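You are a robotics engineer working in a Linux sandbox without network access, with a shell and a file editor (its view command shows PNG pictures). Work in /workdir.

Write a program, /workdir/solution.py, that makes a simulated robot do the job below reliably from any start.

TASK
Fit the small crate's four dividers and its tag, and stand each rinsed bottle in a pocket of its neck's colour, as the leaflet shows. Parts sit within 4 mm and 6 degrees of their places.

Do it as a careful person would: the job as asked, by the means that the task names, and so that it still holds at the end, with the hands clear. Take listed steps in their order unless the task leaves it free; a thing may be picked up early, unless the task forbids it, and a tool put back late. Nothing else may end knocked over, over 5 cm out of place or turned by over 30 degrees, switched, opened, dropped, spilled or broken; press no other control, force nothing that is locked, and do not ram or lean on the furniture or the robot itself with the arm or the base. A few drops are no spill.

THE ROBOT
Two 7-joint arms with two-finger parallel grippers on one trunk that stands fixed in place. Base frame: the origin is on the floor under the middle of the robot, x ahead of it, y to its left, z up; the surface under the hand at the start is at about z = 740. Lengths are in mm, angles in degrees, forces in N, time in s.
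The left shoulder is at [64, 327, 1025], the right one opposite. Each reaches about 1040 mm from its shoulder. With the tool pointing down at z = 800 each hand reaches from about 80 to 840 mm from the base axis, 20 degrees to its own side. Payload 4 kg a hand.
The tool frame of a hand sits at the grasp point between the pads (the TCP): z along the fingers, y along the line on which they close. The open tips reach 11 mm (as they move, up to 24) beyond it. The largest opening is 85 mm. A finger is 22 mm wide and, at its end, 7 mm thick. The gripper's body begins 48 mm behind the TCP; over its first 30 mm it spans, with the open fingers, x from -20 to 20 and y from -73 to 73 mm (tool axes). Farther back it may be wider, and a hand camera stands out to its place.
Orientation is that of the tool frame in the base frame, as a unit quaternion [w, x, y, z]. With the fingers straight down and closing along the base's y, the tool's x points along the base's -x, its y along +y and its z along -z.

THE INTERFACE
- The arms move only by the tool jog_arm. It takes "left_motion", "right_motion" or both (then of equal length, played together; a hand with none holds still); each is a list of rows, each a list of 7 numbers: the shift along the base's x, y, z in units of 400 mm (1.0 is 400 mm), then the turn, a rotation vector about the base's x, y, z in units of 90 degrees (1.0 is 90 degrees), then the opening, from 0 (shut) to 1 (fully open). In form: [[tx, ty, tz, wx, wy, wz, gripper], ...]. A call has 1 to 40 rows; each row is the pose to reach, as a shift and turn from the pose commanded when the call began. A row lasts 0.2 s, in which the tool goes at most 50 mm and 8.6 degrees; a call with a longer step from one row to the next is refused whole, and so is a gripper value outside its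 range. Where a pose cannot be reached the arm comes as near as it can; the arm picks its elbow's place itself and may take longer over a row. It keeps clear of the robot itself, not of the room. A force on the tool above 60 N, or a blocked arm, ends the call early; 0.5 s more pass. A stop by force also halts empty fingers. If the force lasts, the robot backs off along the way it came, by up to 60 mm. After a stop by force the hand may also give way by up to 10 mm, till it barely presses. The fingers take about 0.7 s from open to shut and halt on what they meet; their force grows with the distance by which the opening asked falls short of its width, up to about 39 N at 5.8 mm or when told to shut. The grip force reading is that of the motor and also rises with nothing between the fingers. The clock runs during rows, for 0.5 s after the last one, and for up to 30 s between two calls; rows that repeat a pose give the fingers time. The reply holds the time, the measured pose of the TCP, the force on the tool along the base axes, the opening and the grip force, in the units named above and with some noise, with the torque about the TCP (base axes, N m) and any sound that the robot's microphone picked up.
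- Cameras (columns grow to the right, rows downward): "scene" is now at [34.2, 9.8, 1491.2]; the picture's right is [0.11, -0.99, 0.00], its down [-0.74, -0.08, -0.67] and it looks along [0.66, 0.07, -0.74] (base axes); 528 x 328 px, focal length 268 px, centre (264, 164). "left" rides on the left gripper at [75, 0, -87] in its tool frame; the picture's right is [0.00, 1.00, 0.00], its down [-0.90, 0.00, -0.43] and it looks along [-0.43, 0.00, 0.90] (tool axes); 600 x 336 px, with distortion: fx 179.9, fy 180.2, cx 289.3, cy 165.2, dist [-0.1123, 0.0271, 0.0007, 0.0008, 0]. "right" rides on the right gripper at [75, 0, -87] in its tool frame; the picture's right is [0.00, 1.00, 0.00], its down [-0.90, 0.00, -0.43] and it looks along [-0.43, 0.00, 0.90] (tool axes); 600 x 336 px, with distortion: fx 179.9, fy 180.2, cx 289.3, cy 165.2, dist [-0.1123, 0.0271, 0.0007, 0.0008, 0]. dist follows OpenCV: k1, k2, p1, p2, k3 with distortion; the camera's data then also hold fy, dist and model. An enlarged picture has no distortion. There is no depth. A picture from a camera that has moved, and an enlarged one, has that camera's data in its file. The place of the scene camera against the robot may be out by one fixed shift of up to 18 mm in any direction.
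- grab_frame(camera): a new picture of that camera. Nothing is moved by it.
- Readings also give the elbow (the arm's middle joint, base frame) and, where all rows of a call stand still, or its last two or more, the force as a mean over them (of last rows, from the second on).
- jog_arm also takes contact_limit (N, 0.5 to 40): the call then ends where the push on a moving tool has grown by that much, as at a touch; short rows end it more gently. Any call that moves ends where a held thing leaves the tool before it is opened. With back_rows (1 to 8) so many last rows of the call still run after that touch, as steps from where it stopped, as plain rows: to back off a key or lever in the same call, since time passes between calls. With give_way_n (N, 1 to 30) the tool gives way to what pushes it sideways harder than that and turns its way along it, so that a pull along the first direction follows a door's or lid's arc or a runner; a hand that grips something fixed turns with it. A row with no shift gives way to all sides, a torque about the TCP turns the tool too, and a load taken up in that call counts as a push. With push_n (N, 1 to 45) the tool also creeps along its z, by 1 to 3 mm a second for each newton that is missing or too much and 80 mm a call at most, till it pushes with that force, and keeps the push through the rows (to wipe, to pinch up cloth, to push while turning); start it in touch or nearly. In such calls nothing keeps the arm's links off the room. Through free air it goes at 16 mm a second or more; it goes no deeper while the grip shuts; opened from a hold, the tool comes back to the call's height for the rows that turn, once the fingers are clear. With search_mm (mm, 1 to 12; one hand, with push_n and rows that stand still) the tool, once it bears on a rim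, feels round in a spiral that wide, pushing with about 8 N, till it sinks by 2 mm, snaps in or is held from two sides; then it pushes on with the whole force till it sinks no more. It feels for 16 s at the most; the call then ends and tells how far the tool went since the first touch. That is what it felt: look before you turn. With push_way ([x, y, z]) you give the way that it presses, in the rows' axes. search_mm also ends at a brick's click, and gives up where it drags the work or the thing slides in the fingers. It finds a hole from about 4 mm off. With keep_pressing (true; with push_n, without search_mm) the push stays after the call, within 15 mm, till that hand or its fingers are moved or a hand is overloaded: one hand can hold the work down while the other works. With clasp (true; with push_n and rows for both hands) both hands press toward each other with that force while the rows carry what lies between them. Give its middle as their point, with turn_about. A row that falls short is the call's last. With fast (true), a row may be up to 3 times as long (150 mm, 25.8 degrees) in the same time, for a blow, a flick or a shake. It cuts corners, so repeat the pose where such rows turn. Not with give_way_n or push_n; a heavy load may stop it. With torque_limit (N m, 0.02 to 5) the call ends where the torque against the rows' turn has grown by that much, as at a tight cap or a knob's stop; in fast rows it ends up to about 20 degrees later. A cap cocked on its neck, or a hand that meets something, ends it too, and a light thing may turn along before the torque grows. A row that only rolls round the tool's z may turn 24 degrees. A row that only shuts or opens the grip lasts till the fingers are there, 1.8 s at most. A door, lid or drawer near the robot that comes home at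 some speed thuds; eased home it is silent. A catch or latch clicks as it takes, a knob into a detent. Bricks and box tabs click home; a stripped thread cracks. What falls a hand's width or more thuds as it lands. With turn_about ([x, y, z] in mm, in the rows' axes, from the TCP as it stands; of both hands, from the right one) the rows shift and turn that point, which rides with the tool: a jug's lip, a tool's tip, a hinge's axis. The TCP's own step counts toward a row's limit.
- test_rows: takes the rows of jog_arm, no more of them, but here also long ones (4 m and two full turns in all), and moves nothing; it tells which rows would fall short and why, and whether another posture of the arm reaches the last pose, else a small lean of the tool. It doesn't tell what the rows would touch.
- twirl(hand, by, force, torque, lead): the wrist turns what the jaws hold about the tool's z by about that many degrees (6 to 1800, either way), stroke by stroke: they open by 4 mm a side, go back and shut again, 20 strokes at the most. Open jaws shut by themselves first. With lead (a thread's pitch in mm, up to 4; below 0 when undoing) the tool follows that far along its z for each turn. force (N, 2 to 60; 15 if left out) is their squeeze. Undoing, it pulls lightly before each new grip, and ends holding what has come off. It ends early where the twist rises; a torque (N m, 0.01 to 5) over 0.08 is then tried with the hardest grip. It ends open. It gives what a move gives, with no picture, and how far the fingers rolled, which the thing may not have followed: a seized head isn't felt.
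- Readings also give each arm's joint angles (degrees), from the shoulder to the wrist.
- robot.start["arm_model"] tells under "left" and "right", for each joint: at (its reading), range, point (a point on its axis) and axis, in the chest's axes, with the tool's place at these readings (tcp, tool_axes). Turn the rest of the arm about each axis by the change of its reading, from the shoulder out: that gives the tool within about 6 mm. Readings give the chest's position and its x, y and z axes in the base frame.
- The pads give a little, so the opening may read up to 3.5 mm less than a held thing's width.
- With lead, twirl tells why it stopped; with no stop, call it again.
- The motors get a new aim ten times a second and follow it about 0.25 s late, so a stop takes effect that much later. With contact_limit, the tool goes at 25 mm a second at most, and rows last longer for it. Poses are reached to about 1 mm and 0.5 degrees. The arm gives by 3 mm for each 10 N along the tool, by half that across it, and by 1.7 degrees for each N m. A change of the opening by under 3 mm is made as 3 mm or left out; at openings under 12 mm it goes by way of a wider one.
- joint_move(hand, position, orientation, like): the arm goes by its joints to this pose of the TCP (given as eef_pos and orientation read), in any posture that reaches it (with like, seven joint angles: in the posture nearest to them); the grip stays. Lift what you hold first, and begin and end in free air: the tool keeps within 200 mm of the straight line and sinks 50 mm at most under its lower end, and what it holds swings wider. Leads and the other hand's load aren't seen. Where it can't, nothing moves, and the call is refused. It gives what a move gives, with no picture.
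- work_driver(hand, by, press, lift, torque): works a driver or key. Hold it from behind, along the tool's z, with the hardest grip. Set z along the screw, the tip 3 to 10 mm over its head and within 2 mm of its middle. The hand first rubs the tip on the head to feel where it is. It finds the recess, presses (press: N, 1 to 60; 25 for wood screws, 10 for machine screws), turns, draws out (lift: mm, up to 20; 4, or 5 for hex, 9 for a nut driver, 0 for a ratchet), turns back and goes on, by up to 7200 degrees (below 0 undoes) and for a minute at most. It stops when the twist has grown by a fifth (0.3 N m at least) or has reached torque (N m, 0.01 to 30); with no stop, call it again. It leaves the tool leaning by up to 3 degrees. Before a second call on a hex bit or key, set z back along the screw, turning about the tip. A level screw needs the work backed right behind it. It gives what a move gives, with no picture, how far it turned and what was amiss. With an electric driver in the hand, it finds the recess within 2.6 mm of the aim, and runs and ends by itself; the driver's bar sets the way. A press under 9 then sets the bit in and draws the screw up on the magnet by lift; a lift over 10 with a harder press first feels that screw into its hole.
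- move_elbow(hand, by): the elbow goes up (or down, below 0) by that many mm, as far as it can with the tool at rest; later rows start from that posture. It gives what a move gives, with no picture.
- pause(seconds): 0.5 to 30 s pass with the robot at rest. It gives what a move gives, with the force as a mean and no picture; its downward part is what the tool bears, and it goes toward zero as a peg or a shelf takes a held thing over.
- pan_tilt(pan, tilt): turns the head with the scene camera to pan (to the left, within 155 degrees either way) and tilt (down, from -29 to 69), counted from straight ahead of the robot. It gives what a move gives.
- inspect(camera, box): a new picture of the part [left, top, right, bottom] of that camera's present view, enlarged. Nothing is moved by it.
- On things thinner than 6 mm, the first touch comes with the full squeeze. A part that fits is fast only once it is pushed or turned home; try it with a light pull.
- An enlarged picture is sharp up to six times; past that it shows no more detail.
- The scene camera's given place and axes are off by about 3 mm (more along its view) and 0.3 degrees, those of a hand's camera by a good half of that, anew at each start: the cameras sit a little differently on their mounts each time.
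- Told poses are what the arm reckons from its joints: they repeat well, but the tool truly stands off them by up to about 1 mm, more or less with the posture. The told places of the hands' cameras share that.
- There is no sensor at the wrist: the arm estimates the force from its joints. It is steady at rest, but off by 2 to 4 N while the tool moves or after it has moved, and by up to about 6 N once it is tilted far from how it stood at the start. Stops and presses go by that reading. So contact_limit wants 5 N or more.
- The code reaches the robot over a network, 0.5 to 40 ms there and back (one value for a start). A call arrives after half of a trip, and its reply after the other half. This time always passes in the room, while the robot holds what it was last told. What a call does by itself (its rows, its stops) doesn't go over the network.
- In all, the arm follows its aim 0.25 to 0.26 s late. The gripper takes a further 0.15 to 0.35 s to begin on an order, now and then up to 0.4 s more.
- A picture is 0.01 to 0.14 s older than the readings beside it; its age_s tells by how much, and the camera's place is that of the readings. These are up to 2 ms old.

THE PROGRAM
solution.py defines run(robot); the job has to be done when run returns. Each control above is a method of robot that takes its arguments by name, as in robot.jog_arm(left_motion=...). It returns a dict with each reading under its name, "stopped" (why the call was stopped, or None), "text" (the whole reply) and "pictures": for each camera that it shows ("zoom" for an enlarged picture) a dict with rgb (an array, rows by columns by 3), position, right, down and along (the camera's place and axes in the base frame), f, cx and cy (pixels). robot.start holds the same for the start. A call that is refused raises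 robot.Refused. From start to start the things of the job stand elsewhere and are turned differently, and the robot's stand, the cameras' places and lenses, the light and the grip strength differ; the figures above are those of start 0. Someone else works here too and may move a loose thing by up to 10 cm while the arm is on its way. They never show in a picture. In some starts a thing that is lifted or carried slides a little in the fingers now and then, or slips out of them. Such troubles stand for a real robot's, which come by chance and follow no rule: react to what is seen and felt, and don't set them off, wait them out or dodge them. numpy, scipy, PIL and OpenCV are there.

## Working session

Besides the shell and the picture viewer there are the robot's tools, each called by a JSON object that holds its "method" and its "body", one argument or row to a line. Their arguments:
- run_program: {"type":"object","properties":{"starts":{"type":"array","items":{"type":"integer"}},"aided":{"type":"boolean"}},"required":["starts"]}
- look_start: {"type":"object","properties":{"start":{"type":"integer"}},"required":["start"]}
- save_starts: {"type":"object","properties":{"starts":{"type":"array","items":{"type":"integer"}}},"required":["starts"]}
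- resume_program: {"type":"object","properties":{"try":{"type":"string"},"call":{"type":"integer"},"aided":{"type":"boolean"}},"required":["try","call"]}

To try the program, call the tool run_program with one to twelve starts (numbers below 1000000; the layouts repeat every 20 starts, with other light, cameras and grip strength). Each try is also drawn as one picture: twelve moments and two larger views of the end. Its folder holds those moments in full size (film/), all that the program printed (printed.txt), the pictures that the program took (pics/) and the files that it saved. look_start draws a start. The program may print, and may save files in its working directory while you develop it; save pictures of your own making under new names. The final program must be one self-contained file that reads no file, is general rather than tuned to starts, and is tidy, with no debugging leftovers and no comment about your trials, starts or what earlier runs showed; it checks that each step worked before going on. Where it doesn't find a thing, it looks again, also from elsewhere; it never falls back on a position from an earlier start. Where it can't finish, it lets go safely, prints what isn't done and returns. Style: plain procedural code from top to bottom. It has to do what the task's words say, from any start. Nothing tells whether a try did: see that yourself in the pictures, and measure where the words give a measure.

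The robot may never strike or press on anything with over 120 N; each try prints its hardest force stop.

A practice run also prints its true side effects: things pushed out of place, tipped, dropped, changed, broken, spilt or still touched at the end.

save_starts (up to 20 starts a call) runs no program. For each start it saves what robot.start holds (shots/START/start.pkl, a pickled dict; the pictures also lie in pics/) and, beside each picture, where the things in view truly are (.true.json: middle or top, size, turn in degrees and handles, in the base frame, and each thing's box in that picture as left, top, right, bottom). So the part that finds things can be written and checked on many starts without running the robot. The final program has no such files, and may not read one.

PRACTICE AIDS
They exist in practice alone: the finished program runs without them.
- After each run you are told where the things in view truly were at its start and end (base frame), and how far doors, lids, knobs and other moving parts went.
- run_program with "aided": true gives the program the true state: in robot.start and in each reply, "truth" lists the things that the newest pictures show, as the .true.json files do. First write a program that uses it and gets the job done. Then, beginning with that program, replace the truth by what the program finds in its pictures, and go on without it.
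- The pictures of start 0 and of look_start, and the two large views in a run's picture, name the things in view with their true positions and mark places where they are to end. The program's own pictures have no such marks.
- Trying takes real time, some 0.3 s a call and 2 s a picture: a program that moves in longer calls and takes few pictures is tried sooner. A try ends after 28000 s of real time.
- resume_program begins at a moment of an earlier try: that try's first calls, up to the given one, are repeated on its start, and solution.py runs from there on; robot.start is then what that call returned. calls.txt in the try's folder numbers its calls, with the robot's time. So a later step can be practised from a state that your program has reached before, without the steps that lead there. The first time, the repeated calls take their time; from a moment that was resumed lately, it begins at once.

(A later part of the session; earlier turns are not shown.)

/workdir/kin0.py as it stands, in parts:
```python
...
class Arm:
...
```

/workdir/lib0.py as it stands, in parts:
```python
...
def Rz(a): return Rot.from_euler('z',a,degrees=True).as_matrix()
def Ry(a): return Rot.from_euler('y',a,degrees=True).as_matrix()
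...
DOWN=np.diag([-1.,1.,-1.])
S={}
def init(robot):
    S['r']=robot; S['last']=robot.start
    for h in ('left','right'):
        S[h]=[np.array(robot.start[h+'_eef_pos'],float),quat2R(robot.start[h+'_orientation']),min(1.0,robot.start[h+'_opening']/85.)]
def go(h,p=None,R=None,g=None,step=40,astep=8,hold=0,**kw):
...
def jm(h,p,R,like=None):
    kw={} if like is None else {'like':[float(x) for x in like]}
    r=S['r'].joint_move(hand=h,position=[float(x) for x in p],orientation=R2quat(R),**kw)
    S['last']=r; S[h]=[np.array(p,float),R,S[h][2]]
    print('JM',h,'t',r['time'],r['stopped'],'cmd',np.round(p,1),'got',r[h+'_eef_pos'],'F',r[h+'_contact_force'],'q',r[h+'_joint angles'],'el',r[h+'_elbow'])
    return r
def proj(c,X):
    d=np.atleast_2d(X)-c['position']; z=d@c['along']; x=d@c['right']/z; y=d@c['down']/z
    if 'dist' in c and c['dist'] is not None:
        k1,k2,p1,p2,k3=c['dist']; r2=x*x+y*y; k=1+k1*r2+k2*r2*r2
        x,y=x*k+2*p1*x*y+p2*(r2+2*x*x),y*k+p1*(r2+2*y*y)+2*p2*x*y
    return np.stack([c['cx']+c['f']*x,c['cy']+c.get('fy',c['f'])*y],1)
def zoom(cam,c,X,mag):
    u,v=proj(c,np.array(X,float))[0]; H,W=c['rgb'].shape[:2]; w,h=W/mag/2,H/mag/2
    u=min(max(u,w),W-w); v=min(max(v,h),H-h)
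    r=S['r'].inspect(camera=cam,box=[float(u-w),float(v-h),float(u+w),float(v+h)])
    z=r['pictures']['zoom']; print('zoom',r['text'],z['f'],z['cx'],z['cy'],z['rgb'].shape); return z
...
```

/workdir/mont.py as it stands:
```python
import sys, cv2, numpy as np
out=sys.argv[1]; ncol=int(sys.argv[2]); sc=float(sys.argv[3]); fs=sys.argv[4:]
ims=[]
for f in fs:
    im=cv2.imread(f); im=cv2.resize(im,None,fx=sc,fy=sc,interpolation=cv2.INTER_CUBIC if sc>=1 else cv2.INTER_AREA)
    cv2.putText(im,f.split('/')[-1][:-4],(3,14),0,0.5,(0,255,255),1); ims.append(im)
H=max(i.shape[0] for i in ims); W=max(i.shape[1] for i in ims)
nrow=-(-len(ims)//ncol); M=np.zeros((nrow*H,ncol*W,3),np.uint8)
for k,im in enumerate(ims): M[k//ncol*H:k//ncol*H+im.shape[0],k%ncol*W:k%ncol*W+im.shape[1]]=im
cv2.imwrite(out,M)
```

{"method": "run_program", "body": {
  "starts": [7]
}}

```text
start 7: the program ran to its end; ended at 30 s after 34 calls; force stops 0; side effects: none; picture: runs/004_start7/film.png
truly, at the start (base frame, mm): small crate middle [489.0, 67.0, 800.0], turned -87.0 degrees; long divider middle [332.0, 67.0, 803.0], turned -89.0 degrees; short divider middle [296.0, 147.0, 803.0], turned -89.0 degrees; short divider middle [299.0, -13.0, 803.0], turned -89.0 degrees; short divider middle [262.0, 146.0, 803.0], turned -89.0 degrees; crate tag middle [265.0, -14.0, 785.0], turned -89.0 degrees; green-necked bottle middle [426.0, -266.0, 772.0], turned 97.0 degrees; green-necked bottle middle [390.0, 302.0, 854.0], turned -44.0 degrees; orange-necked bottle middle [444.0, -417.0, 772.0], turned -83.0 degrees; orange-necked bottle middle [273.0, 287.0, 854.0], turned -126.0 degrees; pink-necked bottle middle [424.0, -189.0, 772.0], turned 97.0 degrees; pink-necked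 bottle middle [573.0, 347.0, 854.0], turned -35.0 degrees; purple-necked bottle middle [443.0, -340.0, 772.0], turned 97.0 degrees; purple-necked bottle middle [273.0, 398.0, 854.0], turned -109.0 degrees; small tub middle [434.0, -303.0, 775.0], turned -83.0 degrees; divider rack middle [298.0, 67.0, 753.0], turned -89.0 degrees
truly, at the end (base frame, mm): small crate middle [489.0, 67.0, 800.0], turned -87.0 degrees; long divider middle [332.0, 67.0, 803.0], turned -89.0 degrees; short divider middle [296.0, 147.0, 803.0], turned -89.0 degrees; short divider middle [299.0, -13.0, 803.0], turned -89.0 degrees; short divider middle [262.0, 146.0, 803.0], turned -89.0 degrees; crate tag middle [265.0, -14.0, 785.0], turned -89.0 degrees; green-necked bottle middle [426.0, -266.0, 772.0], turned 97.0 degrees; green-necked bottle middle [390.0, 302.0, 854.0], turned -44.0 degrees; orange-necked bottle middle [444.0, -417.0, 772.0], turned -83.0 degrees; orange-necked bottle middle [273.0, 287.0, 854.0], turned -126.0 degrees; pink-necked bottle middle [424.0, -189.0, 772.0], turned 97.0 degrees; pink-necked bottle middle [573.0, 347.0, 854.0], turned -35.0 degrees; purple-necked bottle middle [443.0, -340.0, 772.0], turned 97.0 degrees; purple-necked bottle middle [273.0, 398.0, 854.0], turned -109.0 degrees; divider rack middle [298.0, 67.0, 753.0], turned -89.0 degrees; small tub middle [434.0, -303.0, 775.0], turned -83.0 degrees
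om 1.57 times; it has an f, cx and cy of its own 282.8 300.4 295.0 (332, 600, 3)
left t 18.8 cmd [421.2 -70.8 910. ] got [420.8, -70.8, 910.9] F [0.1, -0.3, 0.0] M [-0.06, 0.08, 0.02] open 85.1 q [56.5, 38.0, 15.2, 78.6, -10.2, 64.9, -39.9]
zoom 2.63 times; it has an f, cx and cy of its own 472.8 299.9 405.5 (332, 600, 3)
zoom 5.39 times; it has an f, cx and cy of its own 970.2 298.8 636.7 (332, 600, 3)
left t 21.6 cmd [406.8 204.8 910. ] got [407.3, 203.9, 909.6] F [-0.4, 0.5, 1.3] M [-0.13, -0.07, 0.05] open 85.1 q [35.0, 18.6, 19.4, 113.0, -7.8, 49.8, -11.3]
zoom 2.63 times; it has an f, cx and cy of its own 474.0 303.8 400.1 (332, 600, 3)
zoom 5.41 times; it has an f, cx and cy of its own 973.6 306.3 626.2 (332, 600, 3)
left t 23.8 cmd [483.9  70.7 910. ] got [484.4, 71.5, 910.0] F [-0.2, 0.5, -0.1] M [-0.17, -0.19, 0.12] open 85.1 q [41.5, 32.9, 16.4, 88.4, -10.1, 60.2, -22.5]
zoom 5.42 times; it has an f, cx and cy of its own 975.3 290.6 629.6 (332, 600, 3)
zoom 2.78 times; it has an f, cx and cy of its own 500.3 277.5 43.2 (332, 600, 3)
zoom 2.61 times; it has an f, cx and cy of its own 470.0 644.5 181.5 (332, 600, 3)
left t 25.8 cmd [420.  67. 960.] got [420.6, 67.5, 960.2] F [-0.2, 0.2, 0.7] M [0.02, 0.03, 0.17] open 85.1 q [47.6, 23.4, 16.6, 94.0, -7.2, 63.8, -28.9]
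zoom 2.81 times; it has an f, cx and cy of its own 506.2 298.0 79.8 (332, 600, 3)
zoom 5.62 times; it has an f, cx and cy of its own 1010.5 550.9 -69.6 (332, 600, 3)
left t 27.2 cmd [260.  67. 960.] got [259.5, 67.7, 959.9] F [0.5, 0.5, 0.9] M [0.03, 0.22, 0.16] open 85.1 q [62.7, 8.8, 11.5, 114.3, -1.9, 57.0, -50.1]
zoom 1.77 times; it has an f, cx and cy of its own 317.9 299.0 270.8 (332, 600, 3)
zoom 5.63 times; it has an f, cx and cy of its own 1012.3 -39.8 343.8 (332, 600, 3)
left hand would fall short: row 1 (row 1: joint 4 at its end (1 is at the shoulder); short by 157.0 mm and 0.0 degrees; no clear posture reaches the last pose from here)
{'stopped': None, 'text': 'every row is in reach', 'every row is in reach': '', 'pictures': {}}
time: 28.8
left_eef_pos: [260.7, 67.4, 959.6]
left_orientation: [-0.001, 1.0, -0.002, -0.001]
left_contact_force: [0.2, 0.7, 0.7]
left_moment: [-0.06, 0.16, 0.17]
left_opening: 85.1
left_grasp_force: 
zoom 3.00 times; it has an f, cx and cy of its own 724.2 149.4 289.5 (328, 528, 3)
zoom 6.00 times; it has an f, cx and cy of its own 1447.6 459.5 232.1 (328, 528, 3)
zoom 3.00 times; it has an f, cx and cy of its own 723.8 212.7 175.4 (328, 528, 3)
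```

```bash
cd /workdir; D=$(ls -d runs/* | tail -1); echo $D; cat $D/printed.txt | cut -c1-260; ls $D/pics/*.png | xargs -n1 basename | tr '\n' ' '
```

```text
runs/004_start7
JM right t 7.1 None cmd [ 420 -400 1120] got [419.7, -399.8, 1120.3] F [-0.7, -0.4, -0.6] q [-12.9, 7.0, -2.1, 85.3, 0.4, 87.4, 10.8] el [108.8, -347.0, 1442.0]
JM left t 16.5 None cmd [ 414.   67. 1050.] got [414.3, 67.0, 1049.9] F [0.8, 0.7, 0.1] q [48.6, 18.7, 17.3, 83.7, -5.5, 78.6, -31.0] el [154.1, 231.0, 1422.8]
zoom 1.57 times; it has an f, cx and cy of its own 282.8 300.4 295.0 (332, 600, 3)
left t 18.8 cmd [421.2 -70.8 910. ] got [420.8, -70.8, 910.9] F [0.1, -0.3, 0.0] M [-0.06, 0.08, 0.02] open 85.1 q [56.5, 38.0, 15.2, 78.6, -10.2, 64.9, -39.9]
zoom 2.63 times; it has an f, cx and cy of its own 472.8 299.9 405.5 (332, 600, 3)
zoom 5.39 times; it has an f, cx and cy of its own 970.2 298.8 636.7 (332, 600, 3)
left t 21.6 cmd [406.8 204.8 910. ] got [407.3, 203.9, 909.6] F [-0.4, 0.5, 1.3] M [-0.13, -0.07, 0.05] open 85.1 q [35.0, 18.6, 19.4, 113.0, -7.8, 49.8, -11.3]
zoom 2.63 times; it has an f, cx and cy of its own 474.0 303.8 400.1 (332, 600, 3)
zoom 5.41 times; it has an f, cx and cy of its own 973.6 306.3 626.2 (332, 600, 3)
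left t 23.8 cmd [483.9  70.7 910. ] got [484.4, 71.5, 910.0] F [-0.2, 0.5, -0.1] M [-0.17, -0.19, 0.12] open 85.1 q [41.5, 32.9, 16.4, 88.4, -10.1, 60.2, -22.5]
zoom 5.42 times; it has an f, cx and cy of its own 975.3 290.6 629.6 (332, 600, 3)
zoom 2.78 times; it has an f, cx and cy of its own 500.3 277.5 43.2 (332, 600, 3)
zoom 2.61 times; it has an f, cx and cy of its own 470.0 644.5 181.5 (332, 600, 3)
left t 25.8 cmd [420.  67. 960.] got [420.6, 67.5, 960.2] F [-0.2, 0.2, 0.7] M [0.02, 0.03, 0.17] open 85.1 q [47.6, 23.4, 16.6, 94.0, -7.2, 63.8, -28.9]
zoom 2.81 times; it has an f, cx and cy of its own 506.2 298.0 79.8 (332, 600, 3)
zoom 5.62 times; it has an f, cx and cy of its own 1010.5 550.9 -69.6 (332, 600, 3)
left t 27.2 cmd [260.  67. 960.] got [259.5, 67.7, 959.9] F [0.5, 0.5, 0.9] M [0.03, 0.22, 0.16] open 85.1 q [62.7, 8.8, 11.5, 114.3, -1.9, 57.0, -50.1]
zoom 1.77 times; it has an f, cx and cy of its own 317.9 299.0 270.8 (332, 600, 3)
zoom 5.63 times; it has an f, cx and cy of its own 1012.3 -39.8 343.8 (332, 600, 3)
left hand would fall short: row 1 (row 1: joint 4 at its end (1 is at the shoulder); short by 157.0 mm and 0.0 degrees; no clear posture reaches the last pose from here)
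{'stopped': None, 'text': 'every row is in reach', 'every row is in reach': '', 'pictures': {}}
time: 28.8
left_eef_pos: [260.7, 67.4, 959.6]
left_orientation: [-0.001, 1.0, -0.002, -0.001]
left_contact_force: [0.2, 0.7, 0.7]
left_moment: [-0.06, 0.16, 0.17]
left_opening: 85.1
left_grasp_force: 
zoom 3.00 times; it has an f, cx and cy of its own 724.2 149.4 289.5 (328, 528, 3)
zoom 6.00 times; it has an f, cx and cy of its own 1447.6 459.5 232.1 (328, 528, 3)
zoom 3.00 times; it has an f, cx and cy of its own 723.8 212.7 175.4 (328, 528, 3)
000_left.png 000_right.png 000_scene.png 005_left.png 006_zoom.png 008_left.png 009_zoom.png 010_zoom.png 013_left.png 014_zoom.png 015_zoom.png 017_left.png 018_zoom.png 019_zoom.png 020_zoom.png 022_left.png 023_zoom.png 024_zoom.png 027_left.png 028_zoom.png 029_zoom.png 033_scene.png 034_zoom.png 035_zoom.png 036_zoom.png 038_scene.png 
```

```bash
cd /workdir; P=runs/004_start7/pics; python3 mont.py v/a.png 3 1 $P/005_left.png $P/006_zoom.png $P/008_left.png $P/009_zoom.png $P/010_zoom.png $P/014_zoom.png $P/015_zoom.png $P/018_zoom.png $P/019_zoom.png $P/020_zoom.png $P/023_zoom.png $P/024_zoom.png;  python3 mont.py v/b.png 3 1 $P/027_left.png $P/028_zoom.png $P/029_zoom.png $P/033_scene.png $P/034_zoom.png $P/035_zoom.png $P/036_zoom.png $P/038_scene.png
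```

```text
(no output)
```

View /workdir/v/a.png

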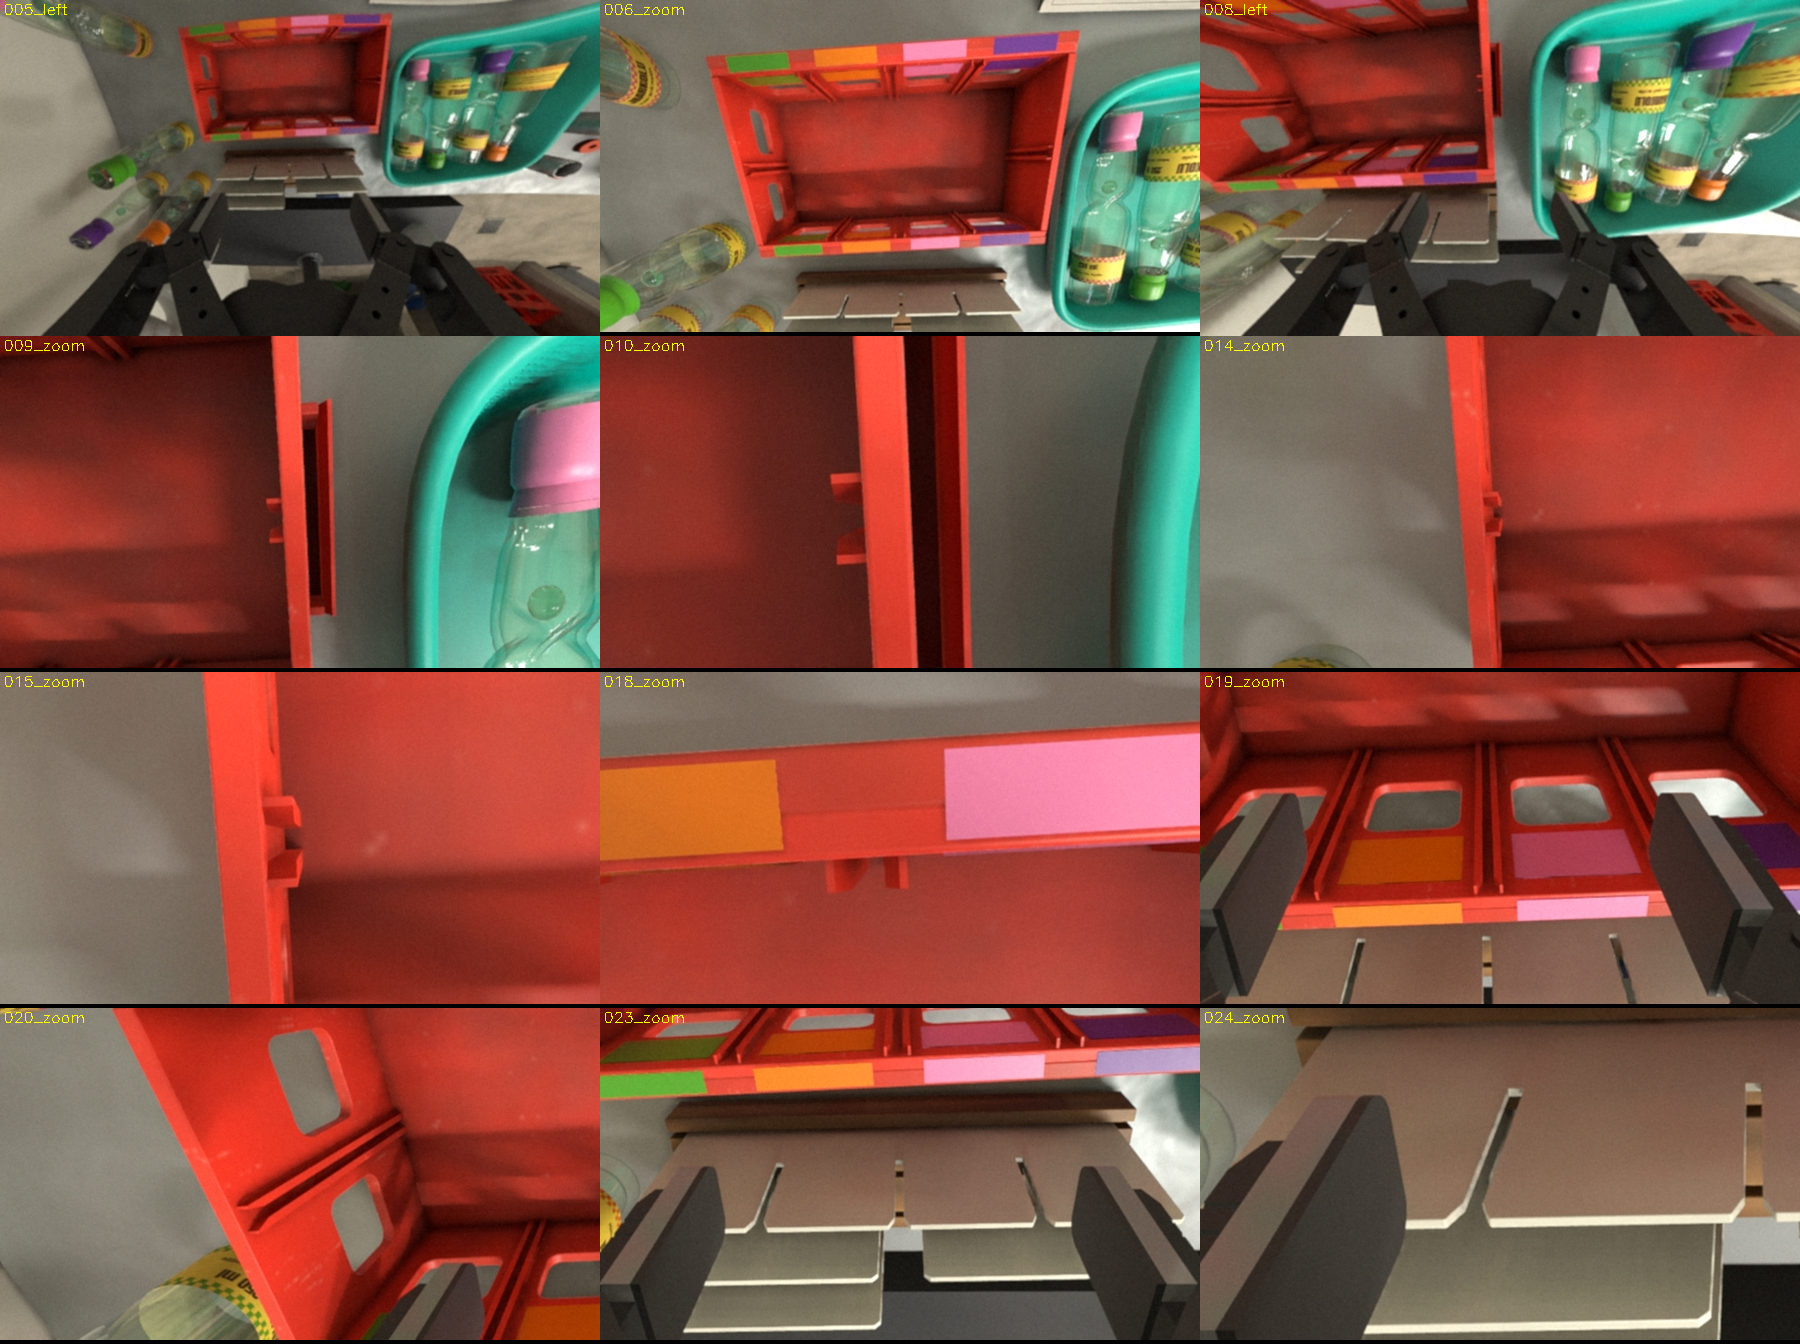

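View /workdir/v/b.png

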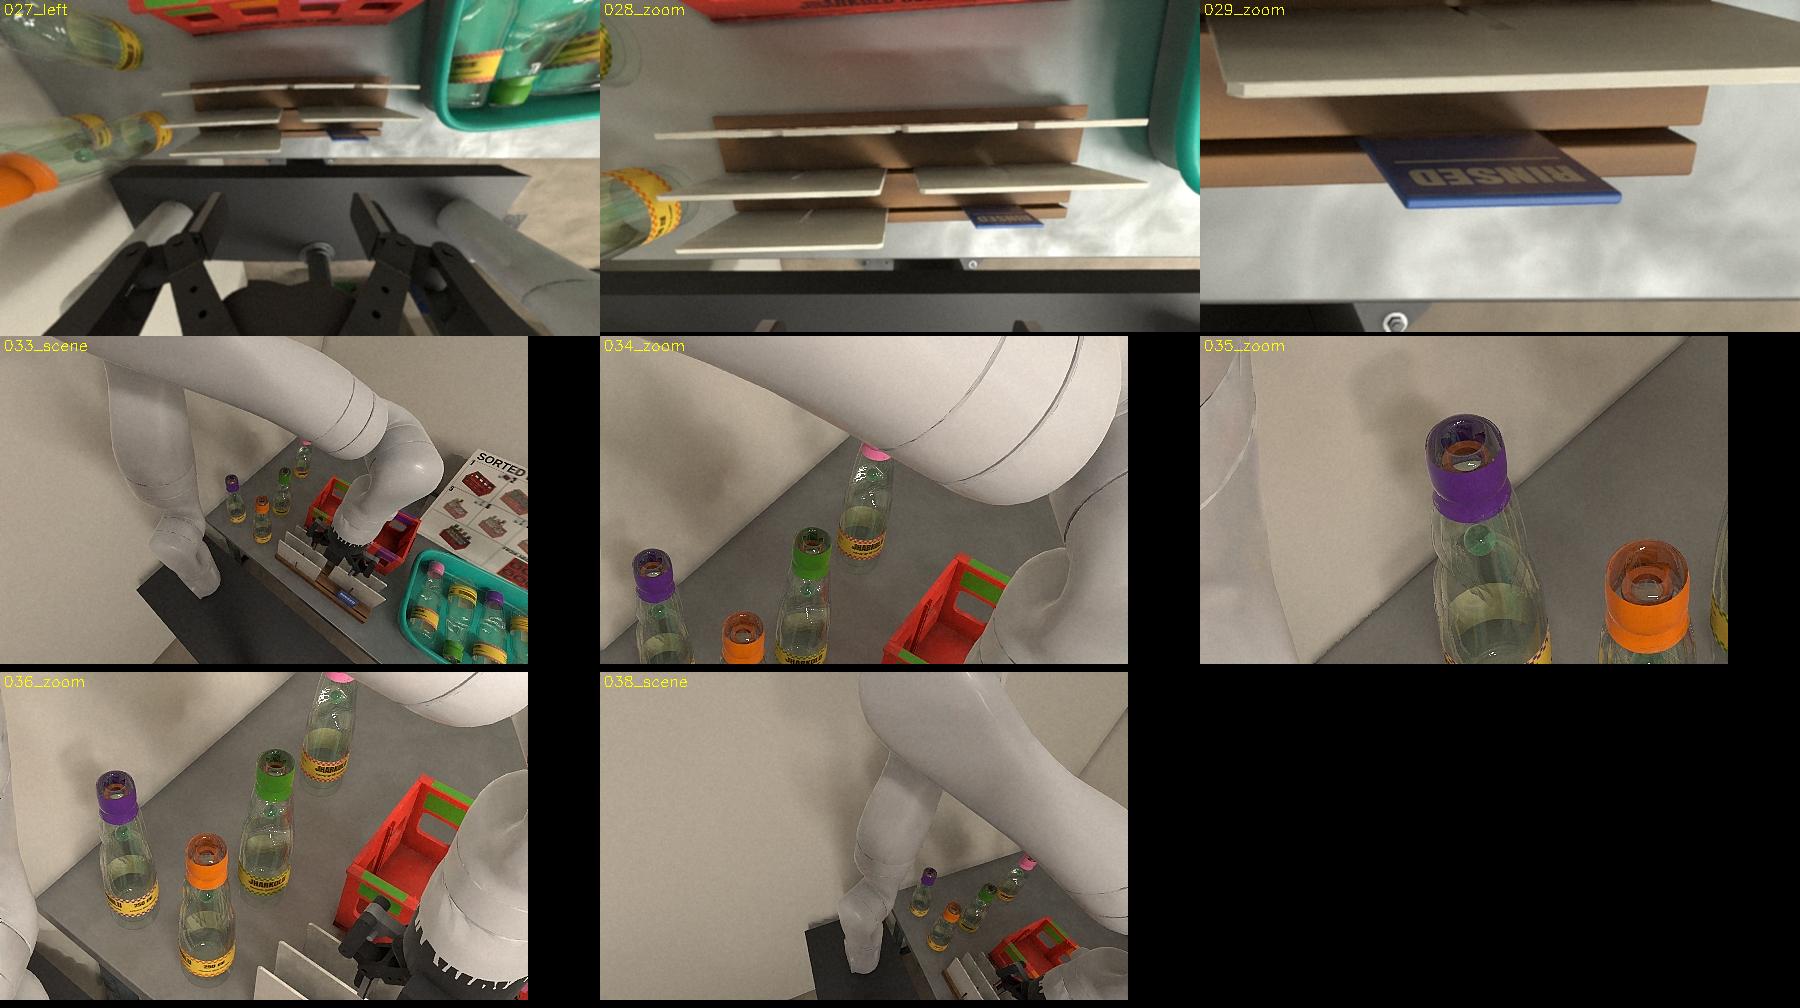

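```bash
cd /workdir; ls . runs v; cat runs/004_start7/pics/010_zoom.json; echo; cat runs/004_start7/pics/008_left.json
```

```text
.:
kin0.py
lib0.py
mont.py
pics
runs
shots
solution.py
start0
v

runs:
002_start1
003_start0
004_start7

v:
a.png
all0.png
all1.png
b.png
{"position": [496.0, -70.9, 998.5], "right": [-0.0032, -1.0, -0.0019], "down": [-0.9028, 0.002, 0.4299], "along": [-0.43, 0.0031, -0.9029], "f": 970.2, "cx": 298.8, "cy": 636.7, "age_s": 0.119}
{"position": [496.0, -70.9, 998.3], "right": [-0.0031, -1.0, -0.0021], "down": [-0.9027, 0.0018, 0.4302], "along": [-0.4302, 0.0032, -0.9028], "f": 179.9, "cx": 289.3, "cy": 165.2, "fy": 180.2, "dist": [-0.1123, 0.0271, 0.0007, 0.0008, 0], "model": "radial", "age_s": 0.125}
```

```bash
cd /workdir
cat > dv.py <<'EOF'
import numpy as np, cv2, json
from lib0 import *
np.set_printoptions(precision=2,suppress=True,linewidth=200)
def load(p):
    c={k:(np.array(v) if isinstance(v,list) else v) for k,v in json.load(open(p+'.json')).items()}
    c['rgb']=cv2.imread(p+'.png')[...,::-1].copy(); return c
def rect(c,o,e1,e2,a,b,res,tick=10):
    A=np.arange(a[0],a[1],res); B=np.arange(b[1],b[0],-res)
    X=o+A[None,:,None]*e1+B[:,None,None]*e2
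    uv=proj(c,X.reshape(-1,3)).reshape(len(B),len(A),2).astype(np.float32)-0.5
    im=cv2.remap(c['rgb'][...,::-1].copy(),uv[...,0],uv[...,1],cv2.INTER_CUBIC)
    for t in np.arange(np.ceil(a[0]/tick)*tick,a[1],tick):
        x=int(round((t-a[0])/res)); im[::4,min(x,im.shape[1]-1)]=255; cv2.putText(im,f'{t:g}',(x+1,10),0,0.35,(0,255,255),1)
    for t in np.arange(np.ceil(b[0]/tick)*tick,b[1],tick):
        y=int(round((b[1]-t)/res)); im[min(y,im.shape[0]-1),::4]=255; cv2.putText(im,f'{t:g}',(1,y-1),0,0.35,(0,255,255),1)
    return im
def tile(ims,ncol):
    H=max(i.shape[0] for i in ims); W=max(i.shape[1] for i in ims)
    nrow=-(-len(ims)//ncol); M=np.zeros((nrow*H,ncol*W,3),np.uint8)
    for k,im in enumerate(ims): M[k//ncol*H:k//ncol*H+im.shape[0],k%ncol*W:k%ncol*W+im.shape[1]]=im
    return M
EOF
python3 -c "
from dv import *
P='runs/004_start7/pics/'
C=np.array([489,67,0.]); ex=Rz(-87)[:,0]; ey=Rz(-87)[:,1]; ez=np.array([0,0,1.])
a=rect(load(P+'006_zoom'),C+860*ez,ex,ey,(-165,165),(-95,95),0.22,20)
b=tile([rect(load(P+'010_zoom'),C+860*ez,ex,ey,(120,155),(-17,17),0.07,5),rect(load(P+'015_zoom'),C+860*ez,ex,ey,(-160,-125),(-17,17),0.07,5),rect(load(P+'018_zoom'),C+860*ez,ex,ey,(-22,13),(55,89),0.07,5)],3)
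M=np.zeros((a.shape[0]+b.shape[0],max(a.shape[1],b.shape[1]),3),np.uint8); M[:a.shape[0],:a.shape[1]]=a; M[a.shape[0]:,:b.shape[1]]=b
cv2.imwrite('v/a.png',M)
"

```

```text
(no output)
```

View /workdir/v/a.png

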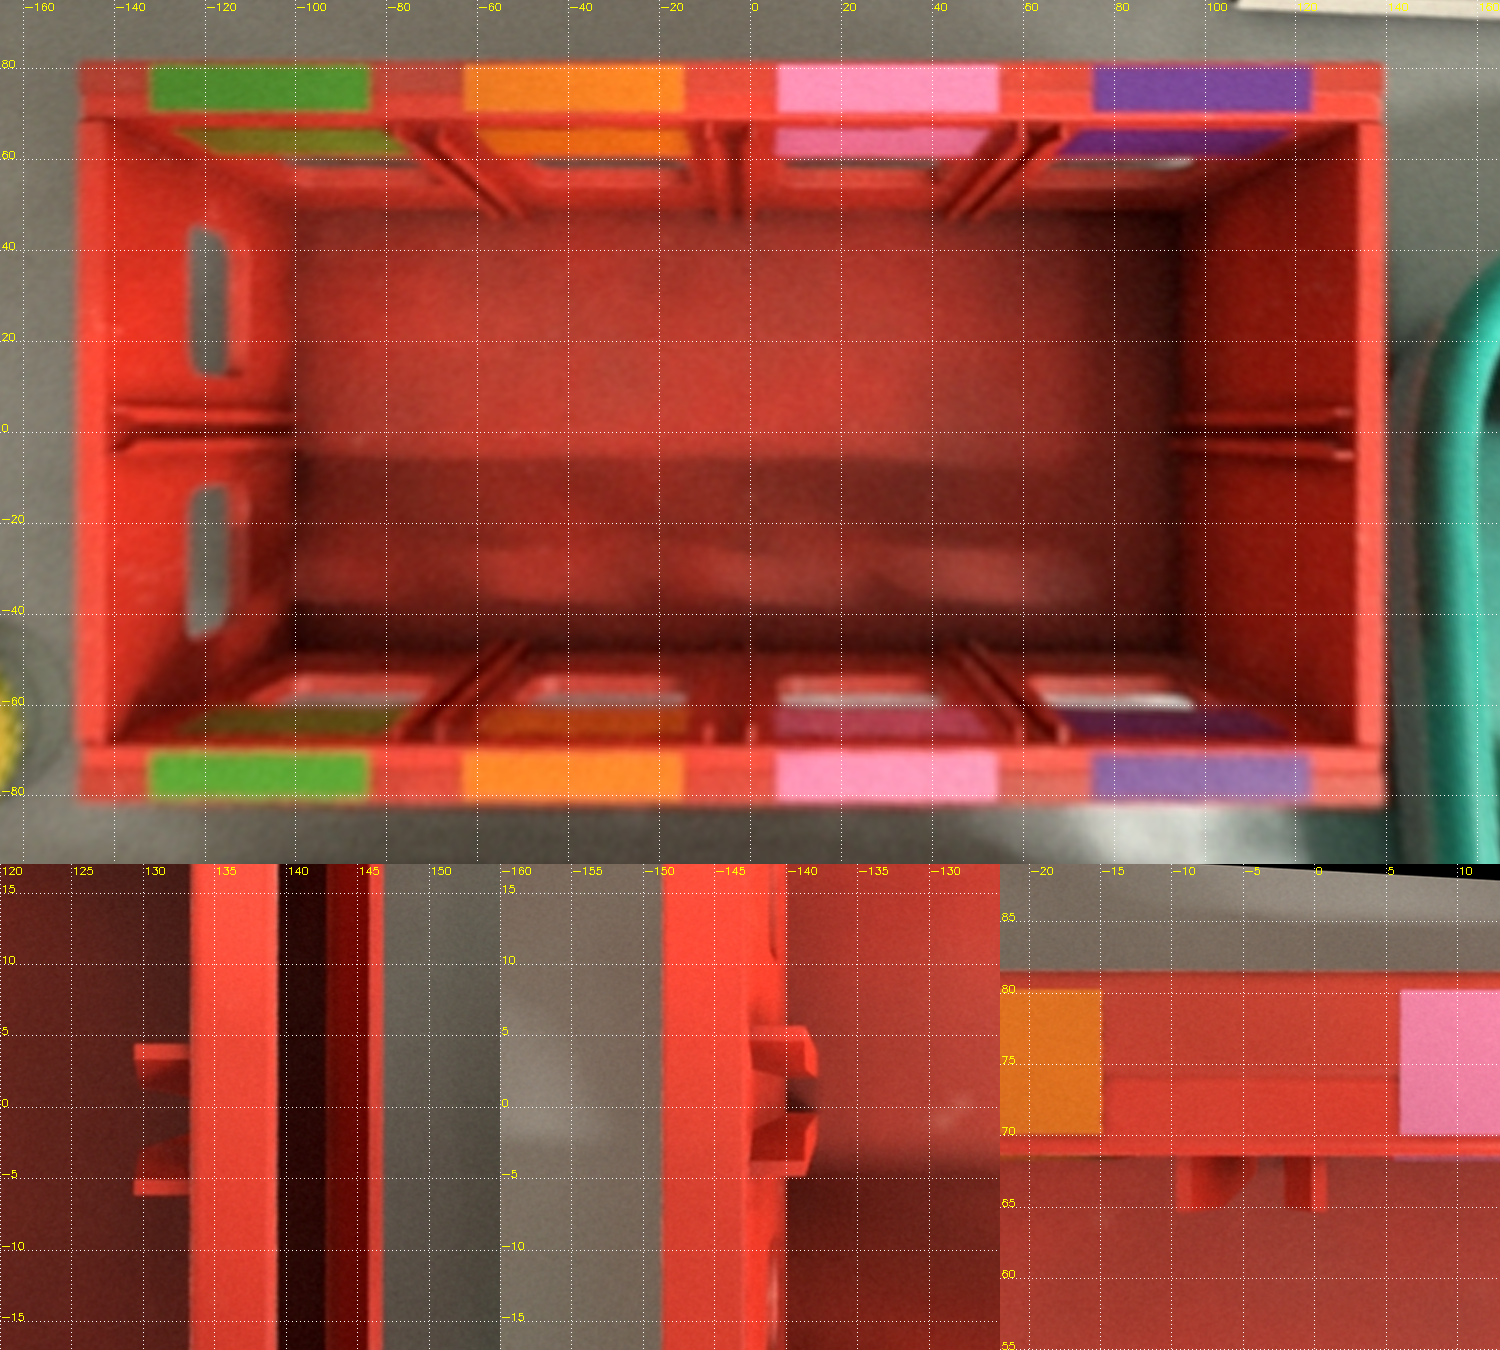

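```bash
cd /workdir
python3 -c "
from dv import *; from kin0 import *; import pickle
d=pickle.load(open('shots/7/start.pkl','rb')); a=Arm(d,'left'); FWD=Rz(180)@DOWN
q=np.radians([48.6, 18.7, 17.3, 83.7, -5.5, 78.6, -31.0]); p=np.array([414,67,1050.])
for P,Q in [([421.2,-70.8,910],[56.5, 38.0, 15.2, 78.6, -10.2, 64.9, -39.9]),([406.8,204.8,910],[35.0, 18.6, 19.4, 113.0, -7.8, 49.8, -11.3]),([483.9,70.7,910],[41.5, 32.9, 16.4, 88.4, -10.1, 60.2, -22.5]),([420,67,960],[47.6, 23.4, 16.6, 94.0, -7.2, 63.8, -28.9]),([260,67,960],[62.7, 8.8, 11.5, 114.3, -1.9, 57.0, -50.1])]:
    for t in np.linspace(0,1,20): q,e=a.ik(p+(np.array(P)-p)*t,FWD,q,3)
    p=np.array(P); print(np.degrees(q[0]),Q)
d=pickle.load(open('shots/0/start.pkl','rb')); a=Arm(d,'right')
q=np.radians(d['right_joint angles']); p=np.array(d['right_eef_pos']); P=[400,-520,1200]
for t in np.linspace(0,1,30): q,e=a.ik(p+(np.array(P)-p)*t,DOWN,q,3)
print(np.degrees(q),[-72.5,33,-92.9,63.6,36.4,113.5,175.4])
"
cat lib0.py > solution.py; cat >> solution.py <<'EOF'
def T(name,i=0):
    return [t for t in S['truth'] if t['name'].startswith(name)][i]
def weigh(h):
    r=S['r'].pause(seconds=1.0); print('  force',r[h+'_contact_force'],'moment',r[h+'_moment'],'open',r[h+'_opening'],'grip',r[h+'_grasp_force'])
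def truth(cam,names):
    r=S['r'].grab_frame(camera=cam)
    for t in r['truth']:
        if any(t['name'].startswith(n) for n in names): print('   ',t['name'],t['centre'],t.get('yaw'),t.get('tilt'))
    return r['pictures'][cam]
def run(robot):
    init(robot); S['truth']=robot.start['truth']
    FWD=Rz(180)@DOWN; ez=np.array([0,0,1.])
    jm('left',[480,200,1100],FWD,[20,20,0,80,0,80,0])
    C=np.array([759,243,0.]); ex=Rz(-175)[:,0]; ey=Rz(-175)[:,1]; C=C-4.5*ex
    # crate by its near end wall
    R=Rz(5+90)@FWD; G=C+141*ex+30*ey
    go('left',G+930*ez,R,0.4,hold=3); weigh('left')
    go('left',G+858*ez,contact_limit=8); go('left',g=0,hold=3); weigh('left')
    go('left',G+863*ez); weigh('left'); truth('scene',['small crate'])
    go('left',G+863*ez+70*ex); weigh('left'); truth('scene',['small crate'])
    go('left',G+858*ez+70*ex);go('left',g=0.4,hold=3); go('left',G+950*ez+70*ex); truth('scene',['small crate'])
    # tag by its edges
    G=np.array([444,63,0.]); R=Rz(1)@Ry(-20)@FWD
    go('left',G+[0,0,1000],R,0.8,hold=2)
    # bottle
    B=np.array([507,419,0.])
    go('left',B+[0,-50,1100],FWD,0.8); go('left',B+1030*ez,hold=3); weigh('left')
    c=truth('left',['orange']); zoom('left',c,B+968*ez,3)
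    go('left',B+950*ez,contact_limit=8); c=truth('left',[]); go('left',g=0,hold=3); weigh('left')
    go('left',B+980*ez); weigh('left'); c=truth('left',['orange']); zoom('left',c,B+980*ez,2)
    c=truth('scene',['orange']); zoom('scene',c,B+900*ez,3)
    go('left',B+[-40,-60,980]); weigh('left')
    go('left',B+[-40,-60,945],contact_limit=6); weigh('left');go('left',g=0.8,hold=3); go('left',B+[-40,-60,1050]); truth('scene',['orange'])
    # lying bottle
    B=np.array([599,-194,772.]); R=Rz(8)@FWD; ax=Rz(8)[:,0]
    jm('right',B+[-60,0,250],R,[10,20,0,80,0,80,0]); go('right',g=0.8,hold=2)
    c=truth('right',[]); zoom('right',c,B,1.7)
    go('right',B+[-75,0,120],hold=2); c=truth('right',[]); zoom('right',c,B,1.2)
    go('right',B+ax*15+[0,0,70]);weigh('right'); go('right',B+ax*15+[0,0,3],contact_limit=8); c=truth('right',[]); go('right',g=0,hold=3); weigh('right')
    go('right',B+ax*15+[0,0,200]); weigh('right'); c=truth('right',['green'])
    go('right',[560,-150,1000],Ry(90)@FWD if 0 else Rz(90)@Ry(-90)@Rz(180)@FWD if 0 else Rz(90)@R); weigh('right')
    c=truth('scene',['green']); zoom('scene',c,[560,-150,1000],2.5)
    go('right',B+ax*15+[0,0,200],R);go('right',B+ax*15+[0,0,0],contact_limit=6);go('right',g=0.8,hold=3);go('right',B+ax*15+[0,0,200]); truth('scene',['green'])
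EOF
```

```text
[ 55.97  37.9   14.27  78.8   -9.65  64.48 -40.41] [56.5, 38.0, 15.2, 78.6, -10.2, 64.9, -39.9]
[ 33.73  18.28  17.98 113.17  -7.29  49.61 -11.85] [35.0, 18.6, 19.4, 113.0, -7.8, 49.8, -11.3]
[ 41.31  32.84  15.87  88.49  -9.85  60.04 -22.91] [41.5, 32.9, 16.4, 88.4, -10.1, 60.2, -22.5]
[ 47.49  23.35  16.39  94.18  -7.18  63.5  -29.14] [47.6, 23.4, 16.6, 94.0, -7.2, 63.8, -28.9]
[ 63.29   8.93  12.4  114.16  -2.27  57.12 -49.78] [62.7, 8.8, 11.5, 114.3, -1.9, 57.0, -50.1]
[[-72.67  26.08 -79.09  63.73  27.14 108.78 175.  ]] [-72.5, 33, -92.9, 63.6, 36.4, 113.5, 175.4]
```

{"method": "run_program", "body": {
  "starts": [0],
  "aided": true
}}

```text
start 0: the program ran to its end; ended at 102 s after 64 calls; force stops 0; side effects: none; picture: runs/005_start0/film.png
truly, at the start (base frame, mm): small crate middle [759.0, 243.0, 800.0], turned -175.0 degrees; long divider middle [510.0, 144.0, 803.0], turned -89.0 degrees; short divider middle [475.0, 223.0, 803.0], turned -89.0 degrees; short divider middle [478.0, 63.0, 803.0], turned -89.0 degrees; short divider middle [441.0, 223.0, 803.0], turned -89.0 degrees; crate tag middle [444.0, 63.0, 785.0], turned -89.0 degrees; green-necked bottle middle [599.0, -194.0, 772.0], turned 98.0 degrees; green-necked bottle middle [847.0, 444.0, 854.0], turned -62.0 degrees; orange-necked bottle middle [620.0, -345.0, 772.0], turned -82.0 degrees; orange-necked bottle middle [507.0, 419.0, 854.0], turned 63.0 degrees; pink-necked bottle middle [597.0, -118.0, 772.0], turned 98.0 degrees; pink-necked bottle middle [675.0, 543.0, 854.0], turned -168.0 degrees; purple-necked bottle middle [617.0, -268.0, 772.0], turned 98.0 degrees; purple-necked bottle middle [746.0, 417.0, 854.0], turned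 20.0 degrees; divider rack middle [476.0, 143.0, 753.0], turned -89.0 degrees; small tub middle [608.0, -231.0, 775.0], turned -82.0 degrees
truly, at the end (base frame, mm): small crate middle [694.0, 236.0, 800.0], turned -175.0 degrees; long divider middle [510.0, 144.0, 803.0], turned -89.0 degrees; short divider middle [475.0, 223.0, 803.0], turned -89.0 degrees; short divider middle [478.0, 63.0, 803.0], turned -89.0 degrees; short divider middle [441.0, 223.0, 803.0], turned -89.0 degrees; crate tag middle [444.0, 63.0, 785.0], turned -89.0 degrees; green-necked bottle middle [600.0, -193.0, 772.0], turned 98.0 degrees; green-necked bottle middle [847.0, 444.0, 854.0], turned -62.0 degrees; orange-necked bottle middle [620.0, -345.0, 772.0], turned -82.0 degrees; orange-necked bottle middle [468.0, 359.0, 854.0], turned 63.0 degrees; pink-necked bottle middle [597.0, -116.0, 772.0], turned 98.0 degrees; pink-necked bottle middle [675.0, 543.0, 854.0], turned -168.0 degrees; purple-necked bottle middle [617.0, -269.0, 772.0], turned 98.0 degrees; purple-necked bottle middle [746.0, 417.0, 854.0], turned 20.0 degrees; small tub middle [608.0, -231.0, 775.0], turned -82.0 degrees; leaflet middle [923.0, -190.0, 873.0], turned -91.0 degrees
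0.07, -0.29, 0.11] open 68.4 q [18.0, 32.4, 2.9, 92.2, -2.0, 55.6, -6.2]
zoom 1.07 times; it has an f, cx and cy of its own 191.8 290.5 194.3 (332, 600, 3)
right t 71.2 cmd [ 613.9 -191.9  842. ] got [614.0, -192.2, 841.7] F [-2.0, 0.7, 0.8] M [-0.2, -0.34, 0.02] open 68.0 q [15.3, 46.3, 2.9, 75.2, -2.5, 58.9, -3.8]
  force [-2.1, 0.9, 0.9] moment [-0.23, -0.38, 0.03] open 68.4 grip 0.0
right t 75.9 cmd [ 613.9 -191.9  775. ] got [613.6, -192.1, 774.7] F [-0.5, -0.6, 0.5] M [-0.03, -0.12, 0.08] open 68.0 q [15.2, 51.7, 2.6, 78.1, -2.7, 50.5, -3.6]
right t 77.7 cmd [ 613.9 -191.9  775. ] got [614.0, -192.3, 775.2] F [-1.7, 0.9, 1.2] M [-0.17, -0.32, -0.05] open 58.5 q [15.2, 51.6, 2.6, 78.4, -2.7, 50.2, -3.6]
  force [-1.6, 0.9, 1.1] moment [-0.16, -0.32, -0.05] open 58.5 grip 38.3
right t 80.8 cmd [ 613.9 -191.9  972. ] got [613.1, -192.0, 971.3] F [-1.9, 0.2, -4.8] M [-0.07, -0.19, 0.15] open 58.5 q [15.3, 38.9, 2.9, 64.2, -1.9, 77.0, -4.4]
  force [-1.2, -0.1, -3.8] moment [-0.06, -0.21, 0.08] open 58.5 grip 38.4
    green-necked bottle [599.0, -193.0, 969.0] 98.0 90
    green-necked bottle [847.0, 444.0, 854.0] -62.0 0
right t 85.3 cmd [ 560. -150. 1000.] got [559.8, -149.8, 999.5] F [-1.7, 0.3, -4.4] M [0.0, -0.41, 0.11] open 58.5 q [9.5, 34.1, -18.9, 69.8, 10.7, 78.1, 70.1]
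  force [-1.4, 0.7, -4.3] moment [0.01, -0.23, 0.09] open 58.5 grip 37.9
    green-necked bottle [562.0, -163.0, 997.0] -172.0 90
    green-necked bottle [847.0, 444.0, 854.0] -62.0 0
zoom 2.50 times; it has an f, cx and cy of its own 668.9 59.5 209.8 (328, 528, 3)
right t 89.8 cmd [ 613.9 -191.9  972. ] got [613.9, -191.8, 971.8] F [-1.3, 1.0, -3.8] M [-0.43, -0.15, 0.05] open 58.5 q [14.9, 39.1, 2.3, 63.8, -1.6, 77.4, -4.5]
STOPPED stopped in row 5 (right hand): the force on the tool changed by as much as was asked; the commanded pose now lies on the row's line, as far along as the tool got
right t 98.7 cmd [ 613.9 -191.9  772. ] got [614.2, -191.9, 774.7] F [-2.3, 0.7, -1.3] M [-0.06, -0.22, 0.2] open 58.5 q [14.8, 51.7, 1.8, 78.1, -2.0, 50.5, -4.5]
right t 100.4 cmd [ 614.2 -191.9  774.7] got [614.2, -191.9, 774.7] F [-2.6, 0.4, 1.2] M [-0.02, -0.31, 0.15] open 68.0 q [14.8, 51.7, 1.8, 78.1, -2.0, 50.5, -4.5]
right t 102.2 cmd [ 613.9 -191.9  972. ] got [613.4, -191.8, 972.2] F [-1.8, -0.5, 0.1] M [0.07, -0.27, 0.21] open 68.0 q [14.8, 38.9, 2.0, 64.1, -1.4, 77.1, -5.1]
    green-necked bottle [600.0, -193.0, 772.0] 98.0 90
    green-necked bottle [847.0, 444.0, 854.0] -62.0 0
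```

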